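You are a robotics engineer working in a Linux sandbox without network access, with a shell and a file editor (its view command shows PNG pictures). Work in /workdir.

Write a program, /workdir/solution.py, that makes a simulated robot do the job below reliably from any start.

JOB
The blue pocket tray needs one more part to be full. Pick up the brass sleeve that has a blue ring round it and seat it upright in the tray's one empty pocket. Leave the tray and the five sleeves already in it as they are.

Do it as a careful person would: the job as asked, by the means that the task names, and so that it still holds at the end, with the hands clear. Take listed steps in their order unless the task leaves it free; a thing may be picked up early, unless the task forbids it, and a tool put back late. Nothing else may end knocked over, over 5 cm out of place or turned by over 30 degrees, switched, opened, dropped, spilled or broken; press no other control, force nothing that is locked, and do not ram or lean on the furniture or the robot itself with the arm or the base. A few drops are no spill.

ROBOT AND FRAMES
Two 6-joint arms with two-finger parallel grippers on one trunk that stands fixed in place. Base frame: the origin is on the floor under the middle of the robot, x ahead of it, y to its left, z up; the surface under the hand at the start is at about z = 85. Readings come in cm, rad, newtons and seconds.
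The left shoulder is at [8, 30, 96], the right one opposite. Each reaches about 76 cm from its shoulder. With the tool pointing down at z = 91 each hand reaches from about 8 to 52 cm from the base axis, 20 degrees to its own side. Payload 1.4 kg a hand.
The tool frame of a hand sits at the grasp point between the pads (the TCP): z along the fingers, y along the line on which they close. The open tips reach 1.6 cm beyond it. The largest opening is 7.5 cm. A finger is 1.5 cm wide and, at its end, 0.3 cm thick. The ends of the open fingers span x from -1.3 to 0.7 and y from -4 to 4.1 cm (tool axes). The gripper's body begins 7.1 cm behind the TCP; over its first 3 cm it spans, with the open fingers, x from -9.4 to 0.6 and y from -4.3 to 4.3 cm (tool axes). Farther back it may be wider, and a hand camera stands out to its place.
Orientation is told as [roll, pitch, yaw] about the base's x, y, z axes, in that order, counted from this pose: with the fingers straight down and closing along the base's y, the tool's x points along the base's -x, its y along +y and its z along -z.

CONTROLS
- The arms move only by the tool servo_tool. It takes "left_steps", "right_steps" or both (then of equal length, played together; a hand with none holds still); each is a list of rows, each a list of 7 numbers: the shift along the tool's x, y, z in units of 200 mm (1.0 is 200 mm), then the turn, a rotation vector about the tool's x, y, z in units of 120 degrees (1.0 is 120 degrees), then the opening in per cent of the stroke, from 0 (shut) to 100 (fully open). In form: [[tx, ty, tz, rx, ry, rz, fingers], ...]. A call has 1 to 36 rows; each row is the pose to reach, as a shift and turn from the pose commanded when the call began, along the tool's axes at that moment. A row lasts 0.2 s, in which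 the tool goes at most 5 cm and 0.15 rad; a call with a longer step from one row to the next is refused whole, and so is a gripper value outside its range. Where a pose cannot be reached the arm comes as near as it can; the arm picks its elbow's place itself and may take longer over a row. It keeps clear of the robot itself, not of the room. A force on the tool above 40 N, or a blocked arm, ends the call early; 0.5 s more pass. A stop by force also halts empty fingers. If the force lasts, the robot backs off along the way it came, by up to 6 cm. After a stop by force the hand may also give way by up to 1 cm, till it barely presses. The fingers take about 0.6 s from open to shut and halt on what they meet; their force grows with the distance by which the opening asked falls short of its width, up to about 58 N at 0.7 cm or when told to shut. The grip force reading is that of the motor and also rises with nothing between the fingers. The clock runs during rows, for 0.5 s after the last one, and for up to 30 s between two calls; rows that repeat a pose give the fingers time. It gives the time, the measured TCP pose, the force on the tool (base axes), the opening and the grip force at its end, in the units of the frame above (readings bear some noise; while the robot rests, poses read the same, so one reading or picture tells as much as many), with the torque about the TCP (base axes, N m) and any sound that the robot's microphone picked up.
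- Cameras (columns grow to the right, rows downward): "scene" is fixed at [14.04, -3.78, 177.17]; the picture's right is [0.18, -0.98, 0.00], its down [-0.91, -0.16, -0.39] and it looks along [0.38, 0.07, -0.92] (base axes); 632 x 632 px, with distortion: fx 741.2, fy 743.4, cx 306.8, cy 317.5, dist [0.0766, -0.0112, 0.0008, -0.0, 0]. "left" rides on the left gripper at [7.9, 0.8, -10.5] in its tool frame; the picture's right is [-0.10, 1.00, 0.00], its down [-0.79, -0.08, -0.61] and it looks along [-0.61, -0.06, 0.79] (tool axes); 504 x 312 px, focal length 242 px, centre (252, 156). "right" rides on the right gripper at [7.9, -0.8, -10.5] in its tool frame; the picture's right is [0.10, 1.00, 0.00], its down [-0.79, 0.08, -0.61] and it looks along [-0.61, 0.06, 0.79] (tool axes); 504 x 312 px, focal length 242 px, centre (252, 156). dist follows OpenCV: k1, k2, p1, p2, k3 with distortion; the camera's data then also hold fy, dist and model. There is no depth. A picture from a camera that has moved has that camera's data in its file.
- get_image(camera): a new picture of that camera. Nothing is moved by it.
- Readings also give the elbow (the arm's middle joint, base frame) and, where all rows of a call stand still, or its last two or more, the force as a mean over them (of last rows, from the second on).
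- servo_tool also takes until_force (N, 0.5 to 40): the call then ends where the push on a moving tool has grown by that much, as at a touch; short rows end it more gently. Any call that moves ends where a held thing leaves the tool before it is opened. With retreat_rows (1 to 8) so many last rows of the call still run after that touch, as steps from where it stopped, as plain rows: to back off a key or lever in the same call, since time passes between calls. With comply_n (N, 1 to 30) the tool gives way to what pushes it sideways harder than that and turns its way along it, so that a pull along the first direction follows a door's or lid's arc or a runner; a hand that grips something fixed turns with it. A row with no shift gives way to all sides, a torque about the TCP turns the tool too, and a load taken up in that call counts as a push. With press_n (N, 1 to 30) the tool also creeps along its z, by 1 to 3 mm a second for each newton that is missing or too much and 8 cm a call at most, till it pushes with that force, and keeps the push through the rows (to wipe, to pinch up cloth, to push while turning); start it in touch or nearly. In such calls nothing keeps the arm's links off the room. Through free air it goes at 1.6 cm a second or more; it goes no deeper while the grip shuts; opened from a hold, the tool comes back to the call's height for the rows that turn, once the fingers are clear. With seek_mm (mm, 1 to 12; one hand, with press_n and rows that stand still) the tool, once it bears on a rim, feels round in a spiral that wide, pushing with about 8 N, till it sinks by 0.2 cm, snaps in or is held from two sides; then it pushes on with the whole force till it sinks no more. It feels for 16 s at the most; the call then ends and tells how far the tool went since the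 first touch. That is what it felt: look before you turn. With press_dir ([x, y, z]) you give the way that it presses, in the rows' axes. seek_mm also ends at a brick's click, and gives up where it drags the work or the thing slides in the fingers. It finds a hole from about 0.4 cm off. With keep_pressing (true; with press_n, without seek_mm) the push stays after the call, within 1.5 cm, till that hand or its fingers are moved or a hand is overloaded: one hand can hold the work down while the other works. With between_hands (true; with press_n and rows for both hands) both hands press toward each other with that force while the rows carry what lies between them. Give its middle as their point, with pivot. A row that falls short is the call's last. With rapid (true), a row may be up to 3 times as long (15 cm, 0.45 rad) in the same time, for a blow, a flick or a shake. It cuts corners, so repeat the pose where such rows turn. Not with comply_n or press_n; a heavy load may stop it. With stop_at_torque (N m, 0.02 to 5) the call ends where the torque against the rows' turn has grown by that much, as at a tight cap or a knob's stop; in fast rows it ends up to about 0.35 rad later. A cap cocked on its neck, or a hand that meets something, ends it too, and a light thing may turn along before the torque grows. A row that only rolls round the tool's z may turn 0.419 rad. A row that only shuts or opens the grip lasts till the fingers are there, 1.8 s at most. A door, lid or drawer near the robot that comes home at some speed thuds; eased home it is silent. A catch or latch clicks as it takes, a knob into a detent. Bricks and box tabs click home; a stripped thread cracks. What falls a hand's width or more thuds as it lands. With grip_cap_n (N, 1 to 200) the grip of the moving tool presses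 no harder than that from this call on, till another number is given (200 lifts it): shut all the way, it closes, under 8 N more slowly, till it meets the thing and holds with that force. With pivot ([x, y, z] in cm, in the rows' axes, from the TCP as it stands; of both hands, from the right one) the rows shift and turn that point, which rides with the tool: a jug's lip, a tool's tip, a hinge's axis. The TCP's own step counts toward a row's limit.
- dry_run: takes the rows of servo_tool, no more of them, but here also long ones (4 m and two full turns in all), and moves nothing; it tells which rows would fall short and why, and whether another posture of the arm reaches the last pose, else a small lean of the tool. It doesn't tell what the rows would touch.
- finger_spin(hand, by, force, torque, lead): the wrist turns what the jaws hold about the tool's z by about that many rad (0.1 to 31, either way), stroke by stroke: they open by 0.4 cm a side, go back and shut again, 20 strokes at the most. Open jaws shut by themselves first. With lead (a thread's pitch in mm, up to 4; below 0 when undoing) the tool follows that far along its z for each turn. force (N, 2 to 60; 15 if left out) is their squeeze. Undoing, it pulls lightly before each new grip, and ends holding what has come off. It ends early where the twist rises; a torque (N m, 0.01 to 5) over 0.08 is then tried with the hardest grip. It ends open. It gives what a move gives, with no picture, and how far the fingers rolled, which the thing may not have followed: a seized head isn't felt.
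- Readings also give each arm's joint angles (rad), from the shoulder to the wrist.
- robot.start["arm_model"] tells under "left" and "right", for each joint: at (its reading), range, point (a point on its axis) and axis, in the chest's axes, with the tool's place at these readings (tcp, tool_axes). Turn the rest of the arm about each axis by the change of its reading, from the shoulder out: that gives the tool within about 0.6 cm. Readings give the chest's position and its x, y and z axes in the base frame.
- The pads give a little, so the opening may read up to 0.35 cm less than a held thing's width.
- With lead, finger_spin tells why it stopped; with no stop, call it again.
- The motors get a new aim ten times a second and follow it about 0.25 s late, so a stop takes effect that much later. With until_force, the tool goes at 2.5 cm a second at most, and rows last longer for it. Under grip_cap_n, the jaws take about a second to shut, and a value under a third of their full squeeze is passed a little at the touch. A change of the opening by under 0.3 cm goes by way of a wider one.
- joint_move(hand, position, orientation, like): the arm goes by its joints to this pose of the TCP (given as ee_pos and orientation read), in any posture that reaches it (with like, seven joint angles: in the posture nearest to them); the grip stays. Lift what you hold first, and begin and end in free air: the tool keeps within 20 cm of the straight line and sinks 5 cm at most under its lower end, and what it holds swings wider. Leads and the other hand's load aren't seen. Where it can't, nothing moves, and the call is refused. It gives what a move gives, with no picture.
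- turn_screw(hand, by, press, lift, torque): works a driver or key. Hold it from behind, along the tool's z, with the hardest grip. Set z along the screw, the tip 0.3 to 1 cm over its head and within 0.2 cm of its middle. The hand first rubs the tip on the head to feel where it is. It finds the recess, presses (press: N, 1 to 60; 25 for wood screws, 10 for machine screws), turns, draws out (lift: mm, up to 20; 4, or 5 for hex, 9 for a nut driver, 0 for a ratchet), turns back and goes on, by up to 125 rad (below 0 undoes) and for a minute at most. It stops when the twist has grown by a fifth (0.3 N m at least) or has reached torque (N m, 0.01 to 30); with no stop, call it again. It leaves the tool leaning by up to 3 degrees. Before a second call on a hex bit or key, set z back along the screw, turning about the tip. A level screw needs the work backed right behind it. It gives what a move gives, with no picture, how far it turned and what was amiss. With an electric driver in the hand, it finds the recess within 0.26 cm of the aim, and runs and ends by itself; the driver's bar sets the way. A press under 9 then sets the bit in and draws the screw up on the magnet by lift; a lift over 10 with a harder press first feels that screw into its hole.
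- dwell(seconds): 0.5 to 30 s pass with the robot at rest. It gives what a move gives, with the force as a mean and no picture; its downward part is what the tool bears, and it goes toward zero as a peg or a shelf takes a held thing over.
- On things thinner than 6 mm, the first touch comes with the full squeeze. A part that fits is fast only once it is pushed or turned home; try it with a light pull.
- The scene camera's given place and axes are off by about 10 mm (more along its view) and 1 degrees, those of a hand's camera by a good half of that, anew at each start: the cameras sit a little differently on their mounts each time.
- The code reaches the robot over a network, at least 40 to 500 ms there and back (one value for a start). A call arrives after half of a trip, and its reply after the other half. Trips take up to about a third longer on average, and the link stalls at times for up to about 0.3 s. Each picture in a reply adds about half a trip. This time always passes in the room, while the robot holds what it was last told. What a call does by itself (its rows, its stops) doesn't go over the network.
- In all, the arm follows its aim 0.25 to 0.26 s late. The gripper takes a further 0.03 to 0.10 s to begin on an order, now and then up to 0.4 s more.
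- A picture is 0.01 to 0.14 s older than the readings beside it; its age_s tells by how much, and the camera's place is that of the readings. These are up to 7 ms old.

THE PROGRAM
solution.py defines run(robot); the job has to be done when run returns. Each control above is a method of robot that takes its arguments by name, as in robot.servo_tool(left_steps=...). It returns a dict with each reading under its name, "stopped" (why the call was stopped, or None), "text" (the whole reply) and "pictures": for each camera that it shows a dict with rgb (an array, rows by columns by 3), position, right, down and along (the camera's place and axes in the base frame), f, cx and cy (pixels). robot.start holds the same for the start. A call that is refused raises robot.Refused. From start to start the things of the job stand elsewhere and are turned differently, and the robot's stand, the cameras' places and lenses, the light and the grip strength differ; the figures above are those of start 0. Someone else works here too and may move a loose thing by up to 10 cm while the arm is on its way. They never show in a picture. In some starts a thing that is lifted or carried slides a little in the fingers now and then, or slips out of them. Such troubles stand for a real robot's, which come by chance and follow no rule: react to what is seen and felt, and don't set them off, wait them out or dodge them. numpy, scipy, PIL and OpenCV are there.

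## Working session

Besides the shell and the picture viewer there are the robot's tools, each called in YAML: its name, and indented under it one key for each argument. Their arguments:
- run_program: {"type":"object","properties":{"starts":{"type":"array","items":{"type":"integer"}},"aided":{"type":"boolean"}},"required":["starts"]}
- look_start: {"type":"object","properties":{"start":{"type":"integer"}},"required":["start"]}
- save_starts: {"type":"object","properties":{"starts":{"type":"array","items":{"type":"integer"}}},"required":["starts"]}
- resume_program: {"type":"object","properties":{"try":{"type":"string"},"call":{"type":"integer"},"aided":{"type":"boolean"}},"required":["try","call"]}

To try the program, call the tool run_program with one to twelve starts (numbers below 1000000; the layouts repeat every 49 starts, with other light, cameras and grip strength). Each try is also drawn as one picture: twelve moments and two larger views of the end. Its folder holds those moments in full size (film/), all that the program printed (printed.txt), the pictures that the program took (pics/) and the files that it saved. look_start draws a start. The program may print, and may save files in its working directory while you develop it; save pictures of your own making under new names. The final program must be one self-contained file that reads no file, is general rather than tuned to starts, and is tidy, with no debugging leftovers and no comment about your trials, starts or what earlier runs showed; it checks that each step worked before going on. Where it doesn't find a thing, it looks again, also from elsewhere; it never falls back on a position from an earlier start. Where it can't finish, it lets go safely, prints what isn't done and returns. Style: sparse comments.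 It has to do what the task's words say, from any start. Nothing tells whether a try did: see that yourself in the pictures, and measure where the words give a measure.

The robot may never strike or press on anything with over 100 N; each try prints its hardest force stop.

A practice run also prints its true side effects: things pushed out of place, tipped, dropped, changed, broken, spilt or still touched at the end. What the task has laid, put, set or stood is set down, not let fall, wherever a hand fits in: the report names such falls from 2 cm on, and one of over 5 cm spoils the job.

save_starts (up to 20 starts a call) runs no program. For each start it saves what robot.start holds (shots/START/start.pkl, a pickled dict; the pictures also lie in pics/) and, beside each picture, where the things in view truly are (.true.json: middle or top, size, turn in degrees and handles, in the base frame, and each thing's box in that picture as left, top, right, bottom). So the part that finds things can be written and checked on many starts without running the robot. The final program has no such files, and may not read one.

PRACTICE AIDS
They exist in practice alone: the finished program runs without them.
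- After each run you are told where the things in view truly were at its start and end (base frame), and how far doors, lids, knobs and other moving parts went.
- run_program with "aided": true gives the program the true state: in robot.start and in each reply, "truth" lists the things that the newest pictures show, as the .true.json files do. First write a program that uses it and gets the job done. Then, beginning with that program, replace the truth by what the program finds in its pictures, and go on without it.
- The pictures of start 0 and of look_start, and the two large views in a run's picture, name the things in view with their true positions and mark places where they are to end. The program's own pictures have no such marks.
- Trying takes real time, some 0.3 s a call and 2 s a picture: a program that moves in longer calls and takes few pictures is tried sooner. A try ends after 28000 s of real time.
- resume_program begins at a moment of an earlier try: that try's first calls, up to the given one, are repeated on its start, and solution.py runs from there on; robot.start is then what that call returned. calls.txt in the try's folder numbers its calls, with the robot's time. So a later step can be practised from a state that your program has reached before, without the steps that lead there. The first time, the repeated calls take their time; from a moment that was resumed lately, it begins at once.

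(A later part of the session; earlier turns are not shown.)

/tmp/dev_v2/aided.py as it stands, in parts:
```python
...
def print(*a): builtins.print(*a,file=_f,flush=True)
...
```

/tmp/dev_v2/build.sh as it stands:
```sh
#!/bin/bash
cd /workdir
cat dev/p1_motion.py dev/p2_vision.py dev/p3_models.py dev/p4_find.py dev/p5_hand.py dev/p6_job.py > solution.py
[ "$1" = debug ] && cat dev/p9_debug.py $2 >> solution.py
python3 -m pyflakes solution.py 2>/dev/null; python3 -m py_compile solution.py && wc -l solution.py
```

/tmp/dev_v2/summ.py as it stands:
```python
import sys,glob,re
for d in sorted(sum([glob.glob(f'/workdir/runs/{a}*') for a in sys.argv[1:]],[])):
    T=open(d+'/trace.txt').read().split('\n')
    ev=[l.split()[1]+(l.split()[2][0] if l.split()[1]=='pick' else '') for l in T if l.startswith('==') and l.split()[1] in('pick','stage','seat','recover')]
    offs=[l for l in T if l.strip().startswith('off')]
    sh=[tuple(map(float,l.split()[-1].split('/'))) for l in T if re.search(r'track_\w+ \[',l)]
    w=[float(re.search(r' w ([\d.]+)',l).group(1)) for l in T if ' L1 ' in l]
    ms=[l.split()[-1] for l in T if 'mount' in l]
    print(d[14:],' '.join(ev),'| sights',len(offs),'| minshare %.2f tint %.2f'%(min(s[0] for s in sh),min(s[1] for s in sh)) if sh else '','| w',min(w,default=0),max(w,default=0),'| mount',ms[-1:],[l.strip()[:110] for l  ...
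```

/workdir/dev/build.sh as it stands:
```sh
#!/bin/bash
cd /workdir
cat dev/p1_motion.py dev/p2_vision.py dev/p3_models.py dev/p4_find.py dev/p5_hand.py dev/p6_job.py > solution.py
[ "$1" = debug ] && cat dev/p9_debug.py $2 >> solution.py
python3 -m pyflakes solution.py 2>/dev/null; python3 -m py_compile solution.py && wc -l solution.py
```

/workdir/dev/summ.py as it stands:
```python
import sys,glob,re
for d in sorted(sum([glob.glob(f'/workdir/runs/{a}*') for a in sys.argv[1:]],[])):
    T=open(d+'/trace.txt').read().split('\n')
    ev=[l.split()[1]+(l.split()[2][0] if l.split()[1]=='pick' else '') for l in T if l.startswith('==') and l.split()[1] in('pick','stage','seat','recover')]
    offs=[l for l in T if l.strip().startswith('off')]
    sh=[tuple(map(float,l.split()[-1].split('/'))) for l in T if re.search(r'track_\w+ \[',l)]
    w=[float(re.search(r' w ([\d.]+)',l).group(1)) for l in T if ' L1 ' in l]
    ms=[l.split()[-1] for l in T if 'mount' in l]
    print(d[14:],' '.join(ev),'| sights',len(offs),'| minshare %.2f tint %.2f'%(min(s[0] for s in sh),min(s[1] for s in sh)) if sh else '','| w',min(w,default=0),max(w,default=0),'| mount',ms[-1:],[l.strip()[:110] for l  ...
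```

run_program:
  starts: [1,9,12,14,39,21,22,29,31,33,37,2]
  aided: true

```text
start 1: the program ran to its end; ended at 86 s after 39 calls; force stops 0; side effects: none; picture: runs/028_start1/film.png
truly, at the start (base frame, cm): blue-ringed brass sleeve middle [58.0, 3.7, 88.2], turned -5.0 degrees; front middle pocket top [55.1, 22.9, 85.6], turned -90.0 degrees; turned brass sleeve middle [55.1, 30.4, 88.9], turned -90.0 degrees; pocket tray middle [59.0, 22.9, 85.8], turned -90.0 degrees; turned brass sleeve middle [55.1, 15.4, 88.9], turned -90.0 degrees; turned brass sleeve middle [62.9, 30.4, 88.9], turned -74.0 degrees; turned brass sleeve middle [62.9, 22.9, 88.9], turned -90.0 degrees; turned brass sleeve middle [62.9, 15.4, 88.9], turned -27.0 degrees; offcut tin middle [76.0, -48.5, 88.0], turned -90.0 degrees; brass offcut middle [76.0, -48.5, 85.7], turned -90.0 degrees; parts scale tare button middle [72.9, 6.4, 86.9], slid to -0.0 (shut 0.0, open 0.2); brass offcut middle [78.0, -48.9, 85.7], turned -82.0 degrees; cleaning cloth middle [81.0, -17.0, 85.3], its own corners [[74.3, -11.1, 85.1], [74.2, -11.7, 85.3], [74.6, -11.6, 85.4], [74.9, -11.2, 85.6]], 27% lying open; gauge plunger middle [81.0, -36.0, 105.2], slid to -0.0 (shut 0.0, open 5.2)
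truly, at the end (base frame, cm): blue-ringed brass sleeve middle [54.9, 23.0, 88.8], turned -3.0 degrees; front middle pocket top [55.1, 22.9, 85.6], turned -90.0 degrees; turned brass sleeve middle [55.1, 30.4, 88.9], turned -90.0 degrees; turned brass sleeve middle [55.1, 15.4, 88.9], turned -90.0 degrees; pocket tray middle [59.0, 22.9, 85.8], turned -90.0 degrees; turned brass sleeve middle [62.9, 30.4, 88.9], turned -74.0 degrees; turned brass sleeve middle [62.9, 22.9, 88.9], turned -90.0 degrees; turned brass sleeve middle [62.9, 15.4, 88.9], turned -27.0 degrees
truly, parts that move: parts scale tare button slides from 0 (shut) to 2 (open) mm: -0 at the start, -0 to -0 on the way, -0 at the end; gauge plunger slides from 0 (shut) to 52 (open) mm: -0 at the start, -0 to -0 on the way, -0 at the end; slide out button slides from 0 (shut) to 4 (open) mm: -0 at the start, -0 to -0 on the way, -0 at the end; slide back button slides from 0 (shut) to 4 (open) mm: -0 at the start, -0 to -0 on the way, -0 at the end; ram back button slides from 0 (shut) to 4 (open) mm: -0 at the start, -0 to -0 on the way, -0 at the end; clamp button slides from 0 (shut) to 4 (open) mm: -0 at the start, -0 to -0 on the way, -0 at the end; cycle start button slides from 0 (shut) to 4 (open) mm: -0 at the start, -0 to -0 on the way, -0 at the end
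fault rim2
Starting over: injected
The sleeve is seated in the pocket.

start 9: the program ran to its end; ended at 121 s after 63 calls; force stops 0; side effects: none; picture: runs/028_start9/film.png
truly, at the start (base frame, cm): blue-ringed brass sleeve middle [46.9, 4.8, 88.2], turned -70.0 degrees; front middle pocket top [50.1, 29.9, 85.6], turned -90.0 degrees; turned brass sleeve middle [50.1, 37.4, 88.9], turned -90.0 degrees; turned brass sleeve middle [50.1, 22.4, 88.9], turned -90.0 degrees; pocket tray middle [54.0, 29.9, 85.8], turned -90.0 degrees; turned brass sleeve middle [57.9, 29.9, 88.9], turned -90.0 degrees; turned brass sleeve middle [57.9, 37.4, 88.9], turned -74.0 degrees; turned brass sleeve middle [57.9, 22.4, 88.9], turned -27.0 degrees; parts scale tare button middle [67.9, 13.4, 86.9], slid to -0.0 (shut 0.0, open 0.2); parts scale middle [76.5, 18.9, 85.9], turned -90.0 degrees; cleaning cloth middle [76.0, -12.0, 85.3], its own corners [[69.3, -6.1, 85.1], [69.2, -6.7, 85.3], [69.6, -6.6, 85.4], [69.9, -6.2, 85.6]], 27% lying open; spanner middle [69.5, -57.0, 85.4], turned -86.0 degrees
truly, at the end (base frame, cm): blue-ringed brass sleeve middle [50.1, 29.8, 88.8], turned -43.0 degrees; front middle pocket top [50.1, 29.9, 85.6], turned -90.0 degrees; turned brass sleeve middle [50.1, 37.4, 88.9], turned -90.0 degrees; turned brass sleeve middle [50.1, 22.2, 88.9], turned -91.0 degrees; pocket tray middle [54.0, 29.9, 85.8], turned -90.0 degrees; turned brass sleeve middle [57.9, 29.9, 88.9], turned -90.0 degrees; turned brass sleeve middle [57.9, 37.4, 88.9], turned -74.0 degrees; turned brass sleeve middle [57.9, 22.4, 88.9], turned -27.0 degrees; parts scale tare button middle [67.9, 13.4, 86.9], slid to -0.0 (shut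 0.0, open 0.2); offcut tin middle [71.0, -43.5, 88.0], turned -90.0 degrees
truly, parts that move: parts scale tare button slides from 0 (shut) to 2 (open) mm: -0 at the start, -0 to -0 on the way, -0 at the end; slide out button slides from 0 (shut) to 4 (open) mm: -0 at the start, -0 to -0 on the way, -0 at the end; slide back button slides from 0 (shut) to 4 (open) mm: -0 at the start, -0 to -0 on the way, -0 at the end
fault rim3
Starting over: injected
The sleeve is seated in the pocket.

start 12: the program ran to its end; ended at 70 s after 33 calls; force stops 0; side effects: short sleeve was dropped, not set down; picture: runs/028_start12/film.png
truly, at the start (base frame, cm): blue-ringed brass sleeve middle [56.3, 4.7, 88.2], turned -104.0 degrees; front middle pocket top [55.1, 28.8, 85.6], turned -90.0 degrees; turned brass sleeve middle [55.1, 36.3, 88.9], turned -90.0 degrees; turned brass sleeve middle [55.1, 21.3, 88.9], turned -90.0 degrees; pocket tray middle [59.0, 28.8, 85.8], turned -90.0 degrees; turned brass sleeve middle [62.9, 28.8, 88.9], turned -90.0 degrees; turned brass sleeve middle [62.9, 36.3, 88.9], turned -74.0 degrees; turned brass sleeve middle [62.9, 21.3, 88.9], turned -27.0 degrees; parts scale tare button middle [72.9, 12.3, 86.9], slid to -0.0 (shut 0.0, open 0.2); cleaning cloth middle [81.0, -22.0, 85.3], its own corners [[74.3, -16.1, 85.1], [74.2, -16.7, 85.3], [74.6, -16.6, 85.4], [74.9, -16.2, 85.6]], 27% lying open; offcut tin middle [76.0, -53.5, 88.0], turned -90.0 degrees; parts scale middle [81.5, 17.8, 85.9], turned -90.0 degrees
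truly, at the end (base frame, cm): blue-ringed brass sleeve middle [55.0, 28.7, 88.8], turned -78.0 degrees; front middle pocket top [55.1, 28.8, 85.6], turned -90.0 degrees; turned brass sleeve middle [55.1, 36.3, 88.9], turned -90.0 degrees; turned brass sleeve middle [55.1, 21.3, 88.9], turned -90.0 degrees; pocket tray middle [59.0, 28.8, 85.8], turned -90.0 degrees; turned brass sleeve middle [62.9, 28.8, 88.9], turned -90.0 degrees; turned brass sleeve middle [62.9, 36.3, 88.9], turned -74.0 degrees; turned brass sleeve middle [62.9, 21.3, 88.9], turned -27.0 degrees
truly, parts that move: parts scale tare button slides from 0 (shut) to 2 (open) mm: -0 at the start, -0 to -0 on the way, -0 at the end; slide back button slides from 0 (shut) to 4 (open) mm: -0 at the start, -0 to -0 on the way, -0 at the end; slide out button slides from 0 (shut) to 4 (open) mm: -0 at the start, -0 to -0 on the way, -0 at the end; ram back button slides from 0 (shut) to 4 (open) mm: -0 at the start, -0 to -0 on the way, -0 at the end
fault slip_high
Starting over: the sleeve has slipped out of the fingers
The sleeve is seated in the pocket.

start 14: the program ran to its end; ended at 127 s after 63 calls; force stops 0; side effects: none; picture: runs/028_start14/film.png
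truly, at the start (base frame, cm): blue-ringed brass sleeve middle [52.7, 7.2, 88.2], turned 77.0 degrees; front middle pocket top [55.1, 29.3, 85.6], turned -90.0 degrees; turned brass sleeve middle [55.1, 36.8, 88.9], turned -90.0 degrees; turned brass sleeve middle [55.1, 21.8, 88.9], turned -90.0 degrees; pocket tray middle [59.0, 29.3, 85.8], turned -90.0 degrees; turned brass sleeve middle [62.9, 29.3, 88.9], turned -90.0 degrees; turned brass sleeve middle [62.9, 36.8, 88.9], turned -74.0 degrees; turned brass sleeve middle [62.9, 21.8, 88.9], turned -27.0 degrees; parts scale tare button middle [72.9, 12.8, 86.9], slid to -0.0 (shut 0.0, open 0.2); offcut tin middle [76.0, -48.5, 88.0], turned -90.0 degrees; parts scale middle [81.5, 18.3, 85.9], turned -90.0 degrees
truly, at the end (base frame, cm): blue-ringed brass sleeve middle [55.3, 29.2, 88.8], turned 93.0 degrees; front middle pocket top [55.1, 29.3, 85.6], turned -90.0 degrees; turned brass sleeve middle [55.1, 36.8, 88.9], turned -90.0 degrees; turned brass sleeve middle [55.1, 21.8, 88.9], turned -90.0 degrees; pocket tray middle [59.0, 29.3, 85.8], turned -90.0 degrees; turned brass sleeve middle [62.9, 29.3, 88.9], turned -90.0 degrees; turned brass sleeve middle [62.9, 36.8, 88.9], turned -74.0 degrees; turned brass sleeve middle [62.9, 21.8, 88.9], turned -27.0 degrees
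truly, parts that move: parts scale tare button slides from 0 (shut) to 2 (open) mm: -0 at the start, -0 to -0 on the way, -0 at the end; slide out button slides from 0 (shut) to 4 (open) mm: -0 at the start, -0 to -0 on the way, -0 at the end; slide back button slides from 0 (shut) to 4 (open) mm: -0 at the start, -0 to -0 on the way, -0 at the end
fault slip_gate
Starting over: the sleeve has slipped out of the fingers
The sleeve is seated in the pocket.

start 39: the program ran to its end; ended at 648 s after 323 calls; force stops 0; side effects: none; picture: runs/028_start39/film.png
truly, at the start (base frame, cm): blue-ringed brass sleeve middle [49.7, 3.0, 88.2], turned 102.0 degrees; front middle pocket top [50.1, 22.6, 85.6], turned -90.0 degrees; turned brass sleeve middle [50.1, 30.1, 88.9], turned -90.0 degrees; pocket tray middle [54.0, 22.6, 85.8], turned -90.0 degrees; turned brass sleeve middle [50.1, 15.1, 88.9], turned -90.0 degrees; turned brass sleeve middle [57.9, 30.1, 88.9], turned -74.0 degrees; turned brass sleeve middle [57.9, 22.6, 88.9], turned -90.0 degrees; turned brass sleeve middle [57.9, 15.1, 88.9], turned -27.0 degrees; parts scale tare button middle [67.9, 6.1, 86.9], slid to -0.0 (shut 0.0, open 0.2); cleaning cloth middle [76.0, -22.0, 85.3], its own corners [[69.3, -16.1, 85.1], [69.2, -16.7, 85.3], [69.6, -16.6, 85.4], [69.9, -16.2, 85.6]], 27% lying open; offcut tin middle [71.0, -53.5, 88.0], turned -90.0 degrees; parts scale middle [76.5, 11.6, 85.9], turned -90.0 degrees; brass sleeve middle [72.5, 56.0, 88.3], turned 145.0 degrees
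truly, at the end (base frame, cm): blue-ringed brass sleeve middle [51.2, 1.3, 88.2], turned 70.0 degrees; front middle pocket top [50.1, 22.6, 85.6], turned -90.0 degrees; turned brass sleeve middle [50.1, 30.1, 88.9], turned -90.0 degrees; turned brass sleeve middle [50.1, 15.1, 88.9], turned -90.0 degrees; pocket tray middle [54.0, 22.6, 85.8], turned -90.0 degrees; turned brass sleeve middle [57.9, 30.1, 88.9], turned -74.0 degrees; turned brass sleeve middle [57.9, 22.6, 88.9], turned -90.0 degrees; turned brass sleeve middle [57.9, 15.1, 88.9], turned -27.0 degrees
truly, parts that move: parts scale tare button slides from 0 (shut) to 2 (open) mm: -0 at the start, -0 to -0 on the way, -0 at the end; slide out button slides from 0 (shut) to 4 (open) mm: -0 at the start, -0 to -0 on the way, -0 at the end; ram back button slides from 0 (shut) to 4 (open) mm: -0 at the start, -0 to -0 on the way, -0 at the end; slide back button slides from 0 (shut) to 4 (open) mm: -0 at the start, -0 to -0 on the way, -0 at the end
fault giveup
Starting over: injected
Starting over: injected
Starting over: injected
Starting over: injected
Starting over: injected
Starting over: injected
Starting over: injected
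Starting over: injected
Starting over: injected
Starting over: injected
Not done: the ringed sleeve is not seated in the tray.

start 21: the program ran to its end; ended at 113 s after 57 calls; force stops 0; side effects: none; picture: runs/028_start21/film.png
truly, at the start (base frame, cm): blue-ringed brass sleeve middle [61.2, -1.5, 88.2], turned 1.0 degrees; front middle pocket top [55.1, 27.0, 85.6], turned -90.0 degrees; turned brass sleeve middle [55.1, 34.5, 88.9], turned -90.0 degrees; turned brass sleeve middle [55.1, 19.5, 88.9], turned -90.0 degrees; pocket tray middle [59.0, 27.0, 85.8], turned -90.0 degrees; turned brass sleeve middle [62.9, 27.0, 88.9], turned -90.0 degrees; turned brass sleeve middle [62.9, 34.5, 88.9], turned -74.0 degrees; turned brass sleeve middle [62.9, 19.5, 88.9], turned -27.0 degrees; parts scale tare button middle [72.9, 10.5, 86.9], slid to -0.0 (shut 0.0, open 0.2); cleaning cloth middle [81.0, -17.0, 85.3], its own corners [[74.3, -11.1, 85.1], [74.2, -11.7, 85.3], [74.6, -11.6, 85.4], [74.9, -11.2, 85.6]], 27% lying open; parts scale middle [81.5, 16.0, 85.9], turned -90.0 degrees
truly, at the end (base frame, cm): blue-ringed brass sleeve middle [55.3, 27.1, 88.8], turned 23.0 degrees; front middle pocket top [55.1, 27.0, 85.6], turned -90.0 degrees; turned brass sleeve middle [55.1, 34.5, 88.9], turned -90.0 degrees; turned brass sleeve middle [55.1, 19.5, 88.9], turned -90.0 degrees; pocket tray middle [59.0, 27.0, 85.8], turned -90.0 degrees; turned brass sleeve middle [62.9, 34.5, 88.9], turned -74.0 degrees; turned brass sleeve middle [62.9, 27.0, 88.9], turned -90.0 degrees; turned brass sleeve middle [62.9, 19.5, 88.9], turned -27.0 degrees
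truly, parts that move: parts scale tare button slides from 0 (shut) to 2 (open) mm: -0 at the start, -0 to -0 on the way, -0 at the end; ram out button slides from 0 (shut) to 4 (open) mm: -0 at the start, -0 to -0 on the way, -0 at the end; feeder emergency stop slides from 0 (shut) to 8 (open) mm: 0 at the start, 0 to 0 on the way, 0 at the end; ram back button slides from 0 (shut) to 4 (open) mm: -0 at the start, -0 to -0 on the way, -0 at the end; slide out button slides from 0 (shut) to 4 (open) mm: -0 at the start, -0 to -0 on the way, -0 at the end; slide back button slides from 0 (shut) to 4 (open) mm: -0 at the start, -0 to -0 on the way, -0 at the end; clamp button slides from 0 (shut) to 4 (open) mm: -0 at the start, -0 to -0 on the way, -0 at the end; clamp release button slides from 0 (shut) to 4 (open) mm: -0 at the start, -0 to -0 on the way, -0 at the end
fault moved_b
The sleeve is seated in the pocket.

start 22: the program ran to its end; ended at 116 s after 48 calls; force stops 0; side effects: none; picture: runs/028_start22/film.png
truly, at the start (base frame, cm): blue-ringed brass sleeve middle [51.9, -3.1, 88.2], turned 155.0 degrees; front middle pocket top [55.1, 24.2, 85.6], turned -90.0 degrees; turned brass sleeve middle [55.1, 31.7, 88.9], turned -90.0 degrees; pocket tray middle [59.0, 24.2, 85.8], turned -90.0 degrees; turned brass sleeve middle [55.1, 16.7, 88.9], turned -90.0 degrees; turned brass sleeve middle [62.9, 31.7, 88.9], turned -74.0 degrees; turned brass sleeve middle [62.9, 24.2, 88.9], turned -90.0 degrees; turned brass sleeve middle [62.9, 16.7, 88.9], turned -27.0 degrees; parts scale tare button middle [72.9, 7.7, 86.9], slid to -0.0 (shut 0.0, open 0.2); cleaning cloth middle [81.0, -17.0, 85.3], its own corners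 [[74.3, -11.1, 85.1], [74.2, -11.7, 85.3], [74.6, -11.6, 85.4], [74.9, -11.2, 85.6]], 27% lying open; gauge plunger middle [81.0, -36.0, 105.2], slid to -0.0 (shut 0.0, open 5.2)
truly, at the end (base frame, cm): blue-ringed brass sleeve middle [55.3, 24.1, 88.8], turned -175.0 degrees; front middle pocket top [55.1, 24.2, 85.6], turned -90.0 degrees; turned brass sleeve middle [55.1, 31.7, 88.9], turned -90.0 degrees; turned brass sleeve middle [55.1, 16.7, 88.9], turned -90.0 degrees; pocket tray middle [59.0, 24.2, 85.8], turned -90.0 degrees; turned brass sleeve middle [62.9, 31.7, 88.9], turned -74.0 degrees; turned brass sleeve middle [62.9, 24.2, 88.9], turned -90.0 degrees; turned brass sleeve middle [62.9, 16.7, 88.9], turned -27.0 degrees
truly, parts that move: parts scale tare button slides from 0 (shut) to 2 (open) mm: -0 at the start, -0 to -0 on the way, -0 at the end; gauge plunger slides from 0 (shut) to 52 (open) mm: -0 at the start, -0 to -0 on the way, -0 at the end; slide back button slides from 0 (shut) to 4 (open) mm: -0 at the start, -0 to -0 on the way, -0 at the end; slide out button slides from 0 (shut) to 4 (open) mm: -0 at the start, -0 to -0 on the way, -0 at the end
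fault pick_b
Starting over: the sleeve is no longer where it was seen
The sleeve is seated in the pocket.

start 29: the program ran to its end; ended at 88 s after 40 calls; force stops 0; side effects: none; picture: runs/028_start29/film.png
truly, at the start (base frame, cm): blue-ringed brass sleeve middle [56.2, 11.1, 88.2], turned 23.0 degrees; front middle pocket top [55.1, 34.0, 85.6], turned -90.0 degrees; turned brass sleeve middle [55.1, 26.5, 88.9], turned -90.0 degrees; turned brass sleeve middle [55.1, 41.5, 88.9], turned -90.0 degrees; pocket tray middle [59.0, 34.0, 85.8], turned -90.0 degrees; turned brass sleeve middle [62.9, 26.5, 88.9], turned -27.0 degrees; turned brass sleeve middle [62.9, 34.0, 88.9], turned -90.0 degrees; turned brass sleeve middle [62.9, 41.5, 88.9], turned -74.0 degrees; parts scale tare button middle [72.9, 17.5, 86.9], slid to -0.0 (shut 0.0, open 0.2); parts scale middle [81.5, 23.0, 85.9], turned -90.0 degrees
truly, at the end (base frame, cm): blue-ringed brass sleeve middle [55.2, 33.9, 88.8], turned 46.0 degrees; front middle pocket top [55.1, 34.0, 85.6], turned -90.0 degrees; turned brass sleeve middle [55.1, 26.5, 88.9], turned -90.0 degrees; turned brass sleeve middle [55.1, 41.5, 88.9], turned -90.0 degrees; pocket tray middle [59.0, 34.0, 85.8], turned -90.0 degrees; turned brass sleeve middle [62.9, 34.0, 88.9], turned -90.0 degrees; turned brass sleeve middle [62.9, 26.5, 88.9], turned -27.0 degrees; turned brass sleeve middle [62.9, 41.5, 88.9], turned -74.0 degrees
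truly, parts that move: parts scale tare button slides from 0 (shut) to 2 (open) mm: -0 at the start, -0 to -0 on the way, -0 at the end; slide back button slides from 0 (shut) to 4 (open) mm: -0 at the start, -0 to -0 on the way, -0 at the end; slide out button slides from 0 (shut) to 4 (open) mm: -0 at the start, -0 to -0 on the way, -0 at the end; ram back button slides from 0 (shut) to 4 (open) mm: -0 at the start, -0 to -0 on the way, -0 at the end
fault tray_d
The sleeve is seated in the pocket.

start 31: the program ran to its end; ended at 88 s after 40 calls; force stops 0; side effects: none; picture: runs/028_start31/film.png
truly, at the start (base frame, cm): blue-ringed brass sleeve middle [55.9, -7.4, 88.2], turned 178.0 degrees; front middle pocket top [50.1, 27.8, 85.6], turned -90.0 degrees; turned brass sleeve middle [50.1, 35.3, 88.9], turned -90.0 degrees; turned brass sleeve middle [50.1, 20.3, 88.9], turned -90.0 degrees; pocket tray middle [54.0, 27.8, 85.8], turned -90.0 degrees; turned brass sleeve middle [57.9, 27.8, 88.9], turned -90.0 degrees; turned brass sleeve middle [57.9, 35.3, 88.9], turned -74.0 degrees; turned brass sleeve middle [57.9, 20.3, 88.9], turned -27.0 degrees; parts scale tare button middle [67.9, 11.3, 86.9], slid to -0.0 (shut 0.0, open 0.2); offcut tin middle [71.0, -48.5, 88.0], turned -90.0 degrees; cleaning cloth middle [76.0, -17.0, 85.3], its own corners [[69.3, -11.1, 85.1], [69.2, -11.7, 85.3], [69.6, -11.6, 85.4], [69.9, -11.2, 85.6]], 27% lying open; parts scale middle [76.5, 16.8, 85.9], turned -90.0 degrees; spanner middle [69.5, -62.0, 85.4], turned -86.0 degrees; brass sleeve middle [72.5, 61.0, 88.3], turned 145.0 degrees
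truly, at the end (base frame, cm): blue-ringed brass sleeve middle [50.2, 27.8, 88.8], turned -145.0 degrees; front middle pocket top [50.1, 27.8, 85.6], turned -90.0 degrees; turned brass sleeve middle [50.1, 35.3, 88.9], turned -90.0 degrees; turned brass sleeve middle [50.1, 20.3, 88.9], turned -90.0 degrees; pocket tray middle [54.0, 27.8, 85.8], turned -90.0 degrees; turned brass sleeve middle [57.9, 27.8, 88.9], turned -90.0 degrees; turned brass sleeve middle [57.9, 35.3, 88.9], turned -74.0 degrees; turned brass sleeve middle [57.9, 20.3, 88.9], turned -27.0 degrees; parts scale tare button middle [67.9, 11.3, 86.9], slid to -0.0 (shut 0.0, open 0.2)
truly, parts that move: parts scale tare button slides from 0 (shut) to 2 (open) mm: -0 at the start, -0 to -0 on the way, -0 at the end; ram back button slides from 0 (shut) to 4 (open) mm: -0 at the start, -0 to -0 on the way, -0 at the end; slide out button slides from 0 (shut) to 4 (open) mm: -0 at the start, -0 to -0 on the way, -0 at the end; gauge plunger slides from 0 (shut) to 52 (open) mm: -0 at the start, -0 to -0 on the way, -0 at the end; slide back button slides from 0 (shut) to 4 (open) mm: -0 at the start, -0 to -0 on the way, -0 at the end; feeder emergency stop slides from 0 (shut) to 8 (open) mm: 0 at the start, 0 to 0 on the way, 0 at the end; clamp release button slides from 0 (shut) to 4 (open) mm: -0 at the start, -0 to -0 on the way, -0 at the end; clamp button slides from 0 (shut) to 4 (open) mm: -0 at the start, -0 to -0 on the way, -0 at the end
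fault moved_e
The sleeve is seated in the pocket.

start 33: the program ran to its end; ended at 81 s after 40 calls; force stops 0; side effects: none; picture: runs/028_start33/film.png
truly, at the start (base frame, cm): blue-ringed brass sleeve middle [51.8, 4.4, 88.2], turned -157.0 degrees; front middle pocket top [55.1, 30.3, 85.6], turned -90.0 degrees; turned brass sleeve middle [55.1, 22.8, 88.9], turned -90.0 degrees; turned brass sleeve middle [55.1, 37.8, 88.9], turned -90.0 degrees; pocket tray middle [59.0, 30.3, 85.8], turned -90.0 degrees; turned brass sleeve middle [62.9, 30.3, 88.9], turned -90.0 degrees; turned brass sleeve middle [62.9, 22.8, 88.9], turned -27.0 degrees; turned brass sleeve middle [62.9, 37.8, 88.9], turned -74.0 degrees; parts scale tare button middle [72.9, 13.8, 86.9], slid to -0.0 (shut 0.0, open 0.2); offcut tin middle [76.0, -48.5, 88.0], turned -90.0 degrees; parts scale middle [81.5, 19.3, 85.9], turned -90.0 degrees; cleaning cloth middle [81.0, -17.0, 85.3], its own corners [[74.3, -11.1, 85.1], [74.2, -11.7, 85.3], [74.6, -11.6, 85.4], [74.9, -11.2, 85.6]], 27% lying open
truly, at the end (base frame, cm): blue-ringed brass sleeve middle [55.3, 30.2, 88.8], turned -134.0 degrees; front middle pocket top [55.1, 30.3, 85.6], turned -90.0 degrees; turned brass sleeve middle [55.1, 37.8, 88.9], turned -90.0 degrees; turned brass sleeve middle [55.1, 22.8, 88.9], turned -90.0 degrees; pocket tray middle [59.0, 30.3, 85.8], turned -90.0 degrees; turned brass sleeve middle [62.9, 30.3, 88.9], turned -90.0 degrees; turned brass sleeve middle [62.9, 37.8, 88.9], turned -74.0 degrees; turned brass sleeve middle [62.9, 22.8, 88.9], turned -27.0 degrees
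truly, parts that move: parts scale tare button slides from 0 (shut) to 2 (open) mm: -0 at the start, -0 to -0 on the way, -0 at the end; slide back button slides from 0 (shut) to 4 (open) mm: -0 at the start, -0 to -0 on the way, -0 at the end
fault pick_d
The sleeve is seated in the pocket.

start 37: the program ran to its end; ended at 97 s after 48 calls; force stops 0; side effects: none; picture: runs/028_start37/film.png
truly, at the start (base frame, cm): blue-ringed brass sleeve middle [49.5, 6.5, 88.2], turned 134.0 degrees; front middle pocket top [55.1, 27.2, 85.6], turned -90.0 degrees; turned brass sleeve middle [55.1, 34.7, 88.9], turned -90.0 degrees; turned brass sleeve middle [55.1, 19.7, 88.9], turned -90.0 degrees; pocket tray middle [59.0, 27.2, 85.8], turned -90.0 degrees; turned brass sleeve middle [62.9, 27.2, 88.9], turned -90.0 degrees; turned brass sleeve middle [62.9, 34.7, 88.9], turned -74.0 degrees; turned brass sleeve middle [62.9, 19.7, 88.9], turned -27.0 degrees; parts scale tare button middle [72.9, 10.7, 86.9], slid to -0.0 (shut 0.0, open 0.2); cleaning cloth middle [81.0, -22.0, 85.3], its own corners [[74.3, -16.1, 85.1], [74.2, -16.7, 85.3], [74.6, -16.6, 85.4], [74.9, -16.2, 85.6]], 27% lying open; parts scale middle [81.5, 16.2, 85.9], turned -90.0 degrees
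truly, at the end (base frame, cm): blue-ringed brass sleeve middle [55.1, 27.3, 88.8], turned 159.0 degrees; front middle pocket top [55.1, 27.2, 85.6], turned -90.0 degrees; turned brass sleeve middle [55.1, 34.7, 88.9], turned -90.0 degrees; turned brass sleeve middle [55.1, 19.7, 88.9], turned -90.0 degrees; pocket tray middle [59.0, 27.2, 85.8], turned -90.0 degrees; turned brass sleeve middle [62.9, 34.7, 88.9], turned -74.0 degrees; turned brass sleeve middle [62.9, 27.2, 88.9], turned -90.0 degrees; turned brass sleeve middle [62.9, 19.7, 88.9], turned -27.0 degrees
truly, parts that move: parts scale tare button slides from 0 (shut) to 2 (open) mm: -0 at the start, -0 to -0 on the way, -0 at the end
fault pick_c
Starting over: the sleeve is no longer where it was seen
The sleeve is seated in the pocket.

start 2: the program ran to its end; ended at 228 s after 87 calls; force stops 0; side effects: none; picture: runs/028_start2/film.png
truly, at the start (base frame, cm): blue-ringed brass sleeve middle [75.3, -0.8, 88.2], turned 60.0 degrees; front middle pocket top [60.1, 27.9, 85.6], turned -90.0 degrees; turned brass sleeve middle [60.1, 35.4, 88.9], turned -90.0 degrees; turned brass sleeve middle [60.1, 20.4, 88.9], turned -90.0 degrees; pocket tray middle [64.0, 27.9, 85.8], turned -90.0 degrees; turned brass sleeve middle [67.9, 27.9, 88.9], turned -90.0 degrees; turned brass sleeve middle [67.9, 35.4, 88.9], turned -74.0 degrees; turned brass sleeve middle [67.9, 20.4, 88.9], turned -27.0 degrees; parts scale tare button middle [77.9, 11.4, 86.9], slid to -0.0 (shut 0.0, open 0.2)
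truly, at the end (base frame, cm): blue-ringed brass sleeve middle [60.3, 27.9, 88.8], turned 98.0 degrees; front middle pocket top [60.1, 27.9, 85.6], turned -90.0 degrees; turned brass sleeve middle [60.1, 35.4, 88.9], turned -90.0 degrees; turned brass sleeve middle [60.1, 20.4, 88.9], turned -90.0 degrees; pocket tray middle [64.0, 27.9, 85.8], turned -90.0 degrees; turned brass sleeve middle [67.9, 27.9, 88.9], turned -90.0 degrees; turned brass sleeve middle [67.9, 35.4, 88.9], turned -74.0 degrees; turned brass sleeve middle [67.9, 20.4, 88.9], turned -27.0 degrees
truly, parts that move: parts scale tare button slides from 0 (shut) to 2 (open) mm: -0 at the start, -0 to -0 on the way, -0 at the end; slide out button slides from 0 (shut) to 4 (open) mm: -0 at the start, -0 to -0 on the way, -0 at the end; slide back button slides from 0 (shut) to 4 (open) mm: -0 at the start, -0 to -0 on the way, -0 at the end; ram back button slides from 0 (shut) to 4 (open) mm: -0 at the start, -0 to -0 on the way, -0 at the end; ram out button slides from 0 (shut) to 4 (open) mm: -0 at the start, -0 to -0 on the way, -0 at the end; cycle start button slides from 0 (shut) to 4 (open) mm: -0 at the start, -0 to -0 on the way, -0 at the end; clamp button slides from 0 (shut) to 4 (open) mm: -0 at the start, -0 to -0 on the way, -0 at the end; clamp release button slides from 0 (shut) to 4 (open) mm: -0 at the start, -0 to -0 on the way, -0 at the end
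fault slip
Starting over: the sleeve has slipped out of the fingers
The sleeve is seated in the pocket.
```

```bash
cd /workdir; python3 dev/summ.py 028; dev/build.sh; awk 'length>120{print FILENAME": "FNR": "length}' dev/p[1-6]_*.py; python3 - <<'E'
import ast,re,collections
src=open('/workdir/solution.py').read(); t=ast.parse(src)
names=collections.Counter(re.findall(r'[A-Za-z_]\w*',src))
print('used once:',[n for node in ast.walk(t) for n in ([node.name] if isinstance(node,(ast.FunctionDef,ast.ClassDef)) else [node.id] if isinstance(node,ast.Name) and isinstance(node.ctx,ast.Store) else [node.attr] if isinstance(node,ast.Attribute) and isinstance(node.ctx,ast.Store) else [a.asname or a.name for a in node.names] if isinstance(node,(ast.Import,ast.ImportFrom)) else []) if names[n]==1])
for f in ast.walk(t):
    if isinstance(f,ast.FunctionDef):
        loads={n.id for n in ast.walk(f) if isinstance(n,ast.Name) and isinstance(n.ctx,ast.Load)}
        un={n.id for n in ast.walk(f) if isinstance(n,ast.Name) and isinstance(n.ctx,ast.Store)}|{a.arg for a in f.args.args}
        un-=loads|{'_','self'}
        if un: print(f.name,un)
E
grep -n "#" solution.py; grep -nE "open\(|pickle|truth|print" solution.py
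```

```text
028_start1 pickl seat recover | sights 3 | minshare 0.76 tint 0.62 | w 5.32 5.32 | mount ['0.86'] []
028_start12 pickl seat recover | sights 1 | minshare 0.82 tint 0.57 | w 0.0 5.39 | mount ['0.85'] []
028_start14 pickl seat recover pickl seat | sights 4 | minshare 0.81 tint 0.62 | w 0.0 5.4 | mount ['0.95'] []
028_start2 pickr stage recover pickr stage pickl seat | sights 4 | minshare 0.77 tint 0.60 | w 0.0 5.4 | mount ['0.88'] []
028_start21 pickl seat | sights 12 | minshare 0.74 tint 0.62 | w 5.32 5.36 | mount ['0.87'] []
028_start22 pickl recover pickl seat | sights 4 | minshare 0.72 tint 0.60 | w 5.37 5.37 | mount ['0.9'] []
028_start29 pickl seat | sights 5 | minshare 0.83 tint 0.62 | w 5.31 5.31 | mount ['0.87'] []
028_start31 pickl seat | sights 4 | minshare 0.83 tint 0.63 | w 5.38 5.38 | mount ['0.88'] []
028_start33 pickl seat | sights 4 | minshare 0.84 tint 0.59 | w 5.3 5.39 | mount ['0.86'] []
028_start37 pickl recover pickl seat | sights 4 | minshare 0.83 tint 0.62 | w 5.32 5.32 | mount ['0.85'] []
028_start39 pickl seat recover pickl seat recover pickl seat recover pickl seat recover pickl seat recover pickl seat recover pickl seat recover pickl seat recover pickl seat recover pickl seat recover | sights 10 | minshare 0.88 tint 0.87 | w 5.33 5.42 | mount ['0.87'] []
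028_start9 pickl seat recover pickl seat | sights 6 | minshare 0.79 tint 0.61 | w 5.32 5.36 | mount ['0.86'] []
1035 solution.py
dev/p1_motion.py: 114: 124
dev/p3_models.py: 68: 124
used once: ['run', '__call__']
fingers_model {'eye'}
13:SAG = np.array([0, .63, .70, 5.2, 3.4, 3.4]) * 1e-3      # rad per cm of lever, under the sleeve's weight
14:FRICTION = np.array([4.5, 12, 9.5, 6.5, 6, 4.5]) * 1e-3  # rad by which a moving joint trails
127:        if relax:       # once there, friction bears a part of the load
555:YIELD_MAX = .235        # rad; a hand that lags its command much more counts as blocked
971:        aim = np.array([-.12, 0, 0]) @ turn(yaw * UP).T @ self.tray.pose[1]     # pressed, the hand yields forward
1028:                print('The sleeve is seated in the pocket.')
1031:            print('Starting over:', trouble)
1035:    print('Not done: the ringed sleeve is not seated in the tray.')
```

```bash
cd /workdir; sed -n '/== pick/,$p' runs/028_start21/trace.txt | grep -vE "track_|mount" | cut -c1-150
```

```text
== pick left -0.509775557402769
  mv l t48 [56.75 -0.39 94.72] tilt 50 err [-0.14 -0.03 -0.33] rot 0.6 q3 1.25 w 7.5 L0 d0.214 skew [ 2.  4. -1.]
    #5 c14 left ([61.2, -1.5, 88.2], 0)
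  mv l t50 [58.63 -1.3  93.33] tilt 50 err [ 0.17 -0.03  0.27] rot 0.7 q3 1.14 w 7.5 L0 d0.221 skew [ 2.  4. -1.]
    #6 c16 left ([61.2, -1.5, 88.2], 0)
  mv l t52 [60.11 -1.77 91.91] tilt 50 err [0.18 0.23 0.04] rot 0.5 q3 1.06 w 7.5 L0 d0.219 skew [ 2.  4. -1.]
    #7 c18 left ([61.2, -1.5, 88.2], 0)
  mv l t55 [61.28 -2.4  90.68] tilt 49 err [ 0.   -0.24  0.11] rot 0.4 q3 0.92 w 7.5 L0 d0.209 skew [ 2.  3. -1.]
    #8 c20 left ([61.2, -1.5, 88.2], 0)
    #9 c22 left ([61.2, -1.5, 88.2], 0)
== lift [-1.62  0.96  0.  ]
  mv l t60 [59.63 -1.77 94.02] tilt 50 err [-0.04  0.25 -1.13] rot 1.1 q3 1.00 w 5.36 L1 d0.204 skew [ 2.  3. -1.]
    #10 c24 left ([59.4, -0.4, 90.0], 0)
== seat left
  mv l t64 [58.12  8.89 99.82] tilt 49 err [ 0.37  0.08 -0.04] rot 0.3 q3 1.22 w 5.36 L1 d0.199 skew [ 2.  3. -1.]
    #11 c26 left ([58.2, 9.5, 96.9], 1)
  mv l t67 [55.67 26.71 99.79] tilt 48 err [-0.11 -0.07  0.05] rot 0.3 q3 1.61 w 5.32 L1 d0.196 skew [ 2.  3. -1.]
    #12 c28 left ([55.1, 26.7, 96.3], 4)
      off [ 0.38 -0.25  7.27] held [3.77 0.09 4.01] lean 1.4
  mv l t70 [55.1  26.93 97.03] tilt 50 err [-0.08 -0.02  0.05] rot 0.2 q3 1.75 w 5.32 L1 d0.204 skew [ 2.  4. -1.]
    #13 c30 left ([54.6, 27.0, 93.1], 6)
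      off [ 0.21 -0.19  3.85] held [ 4.02 -0.13  4.63] lean 0.9
  mv l t73 [54.65 27.12 94.88] tilt 50 err [-0.07 -0.09 -0.11] rot 0.5 q3 1.85 w 5.32 L1 d0.203 skew [ 2.  4. -1.]
    #14 c32 left ([54.2, 27.0, 90.9], 7)
      off [-0.22 -0.15  1.62] held [ 4.03 -0.12  4.62] lean 0.2
  mv l t76 [54.68 27.23 94.82] tilt 50 err [0.06 0.05 0.09] rot 0.3 q3 1.85 w 5.32 L1 d0.201 skew [ 2.  3. -1.]
    #15 c34 left ([54.4, 27.3, 91.0], 7)
      off [0.05 0.29 1.77] held [3.98 0.08 4.63] lean 0.8
  mv l t78 [54.7  27.04 94.84] tilt 50 err [ 0.01 -0.08  0.11] rot 0.3 q3 1.84 w 5.32 L1 d0.199 skew [ 2.  3. -1.]
    #16 c36 left ([54.4, 27.2, 91.1], 7)
      off [-0.05  0.22  1.98] held [3.95 0.09 4.52] lean 1.8
  mv l t80 [54.87 26.78 94.67] tilt 48 err [ 0.12 -0.05  0.11] rot 0.4 q3 1.80 w 5.32 L1 d0.196 skew [ 2.  3. -1.]
    #17 c38 left ([54.6, 27.0, 91.0], 5)
      off [-0.09 -0.04  2.  ] held [ 3.94 -0.01  4.29] lean 2.1
  mv l t83 [55.21 26.8  93.07] tilt 47 err [0.11 0.08 0.31] rot 0.5 q3 1.78 w 5.32 L1 d0.192 skew [ 2.  3. -1.]
    #18 c40 left ([54.8, 26.9, 89.7], 4)
      off [-0.32 -0.11  0.8 ] held [4.1  0.02 3.95] lean 1.2
  mv l t85 [55.79 27.04 94.28] tilt 46 err [0.09 0.11 0.1 ] rot 0.6 q3 1.71 w 5.32 L1 d0.193 skew [ 2.  3. -1.]
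    #19 c42 left ([55.3, 27.1, 90.7], 3)
      off [0.4  0.12 1.86] held [3.92 0.01 4.05] lean 2.1
  mv l t88 [55.71 27.07 94.23] tilt 44 err [ 0.02 -0.11  0.07] rot 0.3 q3 1.68 w 5.32 L1 d0.188 skew [ 2.  3. -1.]
    #20 c44 left ([55.1, 27.3, 90.6], 1)
      off [0.04 0.26 1.86] held [3.9  0.01 4.02] lean 0.7
  mv l t90 [55.78 26.78 94.12] tilt 44 err [ 0.   -0.2   0.08] rot 0.5 q3 1.67 w 5.32 L1 d0.188 skew [ 2.  3. -1.]
    #21 c46 left ([55.1, 26.9, 90.6], 1)
      off [ 0.02 -0.15  1.81] held [3.89 0.   3.99] lean 0.6
  mv l t92 [55.84 26.78 94.09] tilt 44 err [0.01 0.21 0.05] rot 0.3 q3 1.65 w 5.32 L1 d0.187 skew [ 2.  3. -1.]
    #22 c48 left ([55.1, 27.0, 90.5], 0)
      off [0.03 0.01 1.77] held [3.89 0.01 3.97] lean 0.1
  mv l t95 [55.87 27.03 92.65] tilt 43 err [0.05 0.04 0.02] rot 0.4 q3 1.68 w 5.32 L1 d0.188 skew [ 2.  3. -1.]
    #23 c50 left ([55.2, 27.1, 89.1], 0)
      off [-0.07  0.09  0.34] held [3.96 0.02 3.9 ] lean 0.3
== set_down 0.3352932540362304 6.3
  mv l t97 [55.92 27.07 91.73] tilt 43 err [ 0.13 -0.05  0.6 ] rot 0.3 q3 1.70 w 5.32 L1 d0.189 skew [ 2.  3. -1.]
  mv l t99 [56.05 27.02 92.23] tilt 44 err [-0.11  0.01 -0.05] rot 0.3 q3 1.70 w 5.32 L0 d0.188 skew [ 2.  3. -1.]
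  mv l t103 [54.23 27.1  96.88] tilt 44 err [ 0.01 -0.1  -0.18] rot 0.3 q3 1.65 w 6.32 L0 d0.188 skew [ 2.  3. -1.]
== step
== inspect left
  mv l t107 [ 48.49  27.1  100.27] tilt 25 err [ 0.05 -0.03 -0.14] rot 0.3 q3 1.32 w 7.5 L0 d0.144 skew [ 2.  3. -1.]
    #24 c56 left ([55.3, 27.1, 88.8], 0)
  mv l t113 [ 30.99  31.5  101.  ] tilt 31 err [-0.13  0.05  0.18] rot 0.2 q3 2.08 w 7.5 L0 d0.140 skew [ 2.  3. -1.]
```

```bash
cd /workdir; cat dev/show.py; grep -A2 -E "#(9|10|11|12|13|14|17|22) " runs/028_start21/trace.txt | cut -c1-130; python3 dev/show.py 2 028_start21:10,11,12,13,14,22
```

```text
exec(open('/workdir/dev/lib.py').read())
ims=[]
for a in sys.argv[2:]:
    run,idx=a.split(':'); start,LOG=pickle.load(open(glob.glob(f'/workdir/runs/{run}')[0]+'/log.pkl','rb'))
    for k in map(int,idx.split(',')):
        e=LOG[k]; F=[f for f in e['fits'] if f[2]]
        v=View(e['pic'],F[0][1] if F else None)
        ims.append(draw(v,e['pic']['rgb'],[(sleeve_model if f[2][3] is None else Tray(round(-f[2][3][1]/7.5)),f[2][0]) for f in F],1,e['cam']!='scene',f'{run} {k}'))
tile(ims,int(sys.argv[1]))
    #9 c22 left ([61.2, -1.5, 88.2], 0)
      track_sleeve [61.18 -2.69 86.42] lean 0.2 yaw 0 0.98/0.96
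== lift [-1.62  0.96  0.  ]
--
    #10 c24 left ([59.4, -0.4, 90.0], 0)
      track_sleeve [59.54 -1.5  88.47] lean 0.5 yaw 1 1.00/0.97
== seat left
--
    #11 c26 left ([58.2, 9.5, 96.9], 1)
      track_sleeve [58.45  8.97 95.36] lean 0.8 yaw 15 0.99/0.97
  mv l t67 [55.67 26.71 99.79] tilt 48 err [-0.11 -0.07  0.05] rot 0.3 q3 1.61 w 5.32 L1 d0.196 skew [ 2.  3. -1.]
    #12 c28 left ([55.1, 26.7, 96.3], 4)
      track_sleeve [55.8  26.74 94.31] lean 1.4 yaw 28 0.88/0.99
      track_tray [55.46 27.11 87.04] lean 0.9 yaw -1 0.92/0.95
--
    #13 c30 left ([54.6, 27.0, 93.1], 6)
      track_sleeve [55.6  26.66 90.94] lean 1.0 yaw 29 0.83/0.99
      track_tray [55.39 26.85 87.09] lean 0.1 yaw -1 0.93/0.92
--
    #14 c32 left ([54.2, 27.0, 90.9], 7)
      track_sleeve [55.18 26.83 88.63] lean 0.5 yaw 28 0.78/0.98
      track_tray [55.4  26.97 87.02] lean 0.2 yaw -1 0.90/0.96
--
    #17 c38 left ([54.6, 27.0, 91.0], 5)
      track_sleeve [55.32 26.67 88.95] lean 2.0 yaw 29 0.81/0.98
      track_tray [55.41 26.71 86.94] lean 0.1 yaw -1 0.92/0.93
--
    #22 c48 left ([55.1, 27.0, 90.5], 0)
      track_sleeve [55.5  26.99 88.58] lean 0.2 yaw 29 0.93/0.97
      track_tray [55.47 26.99 86.8 ] lean 0.1 yaw -1 0.94/0.86
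```

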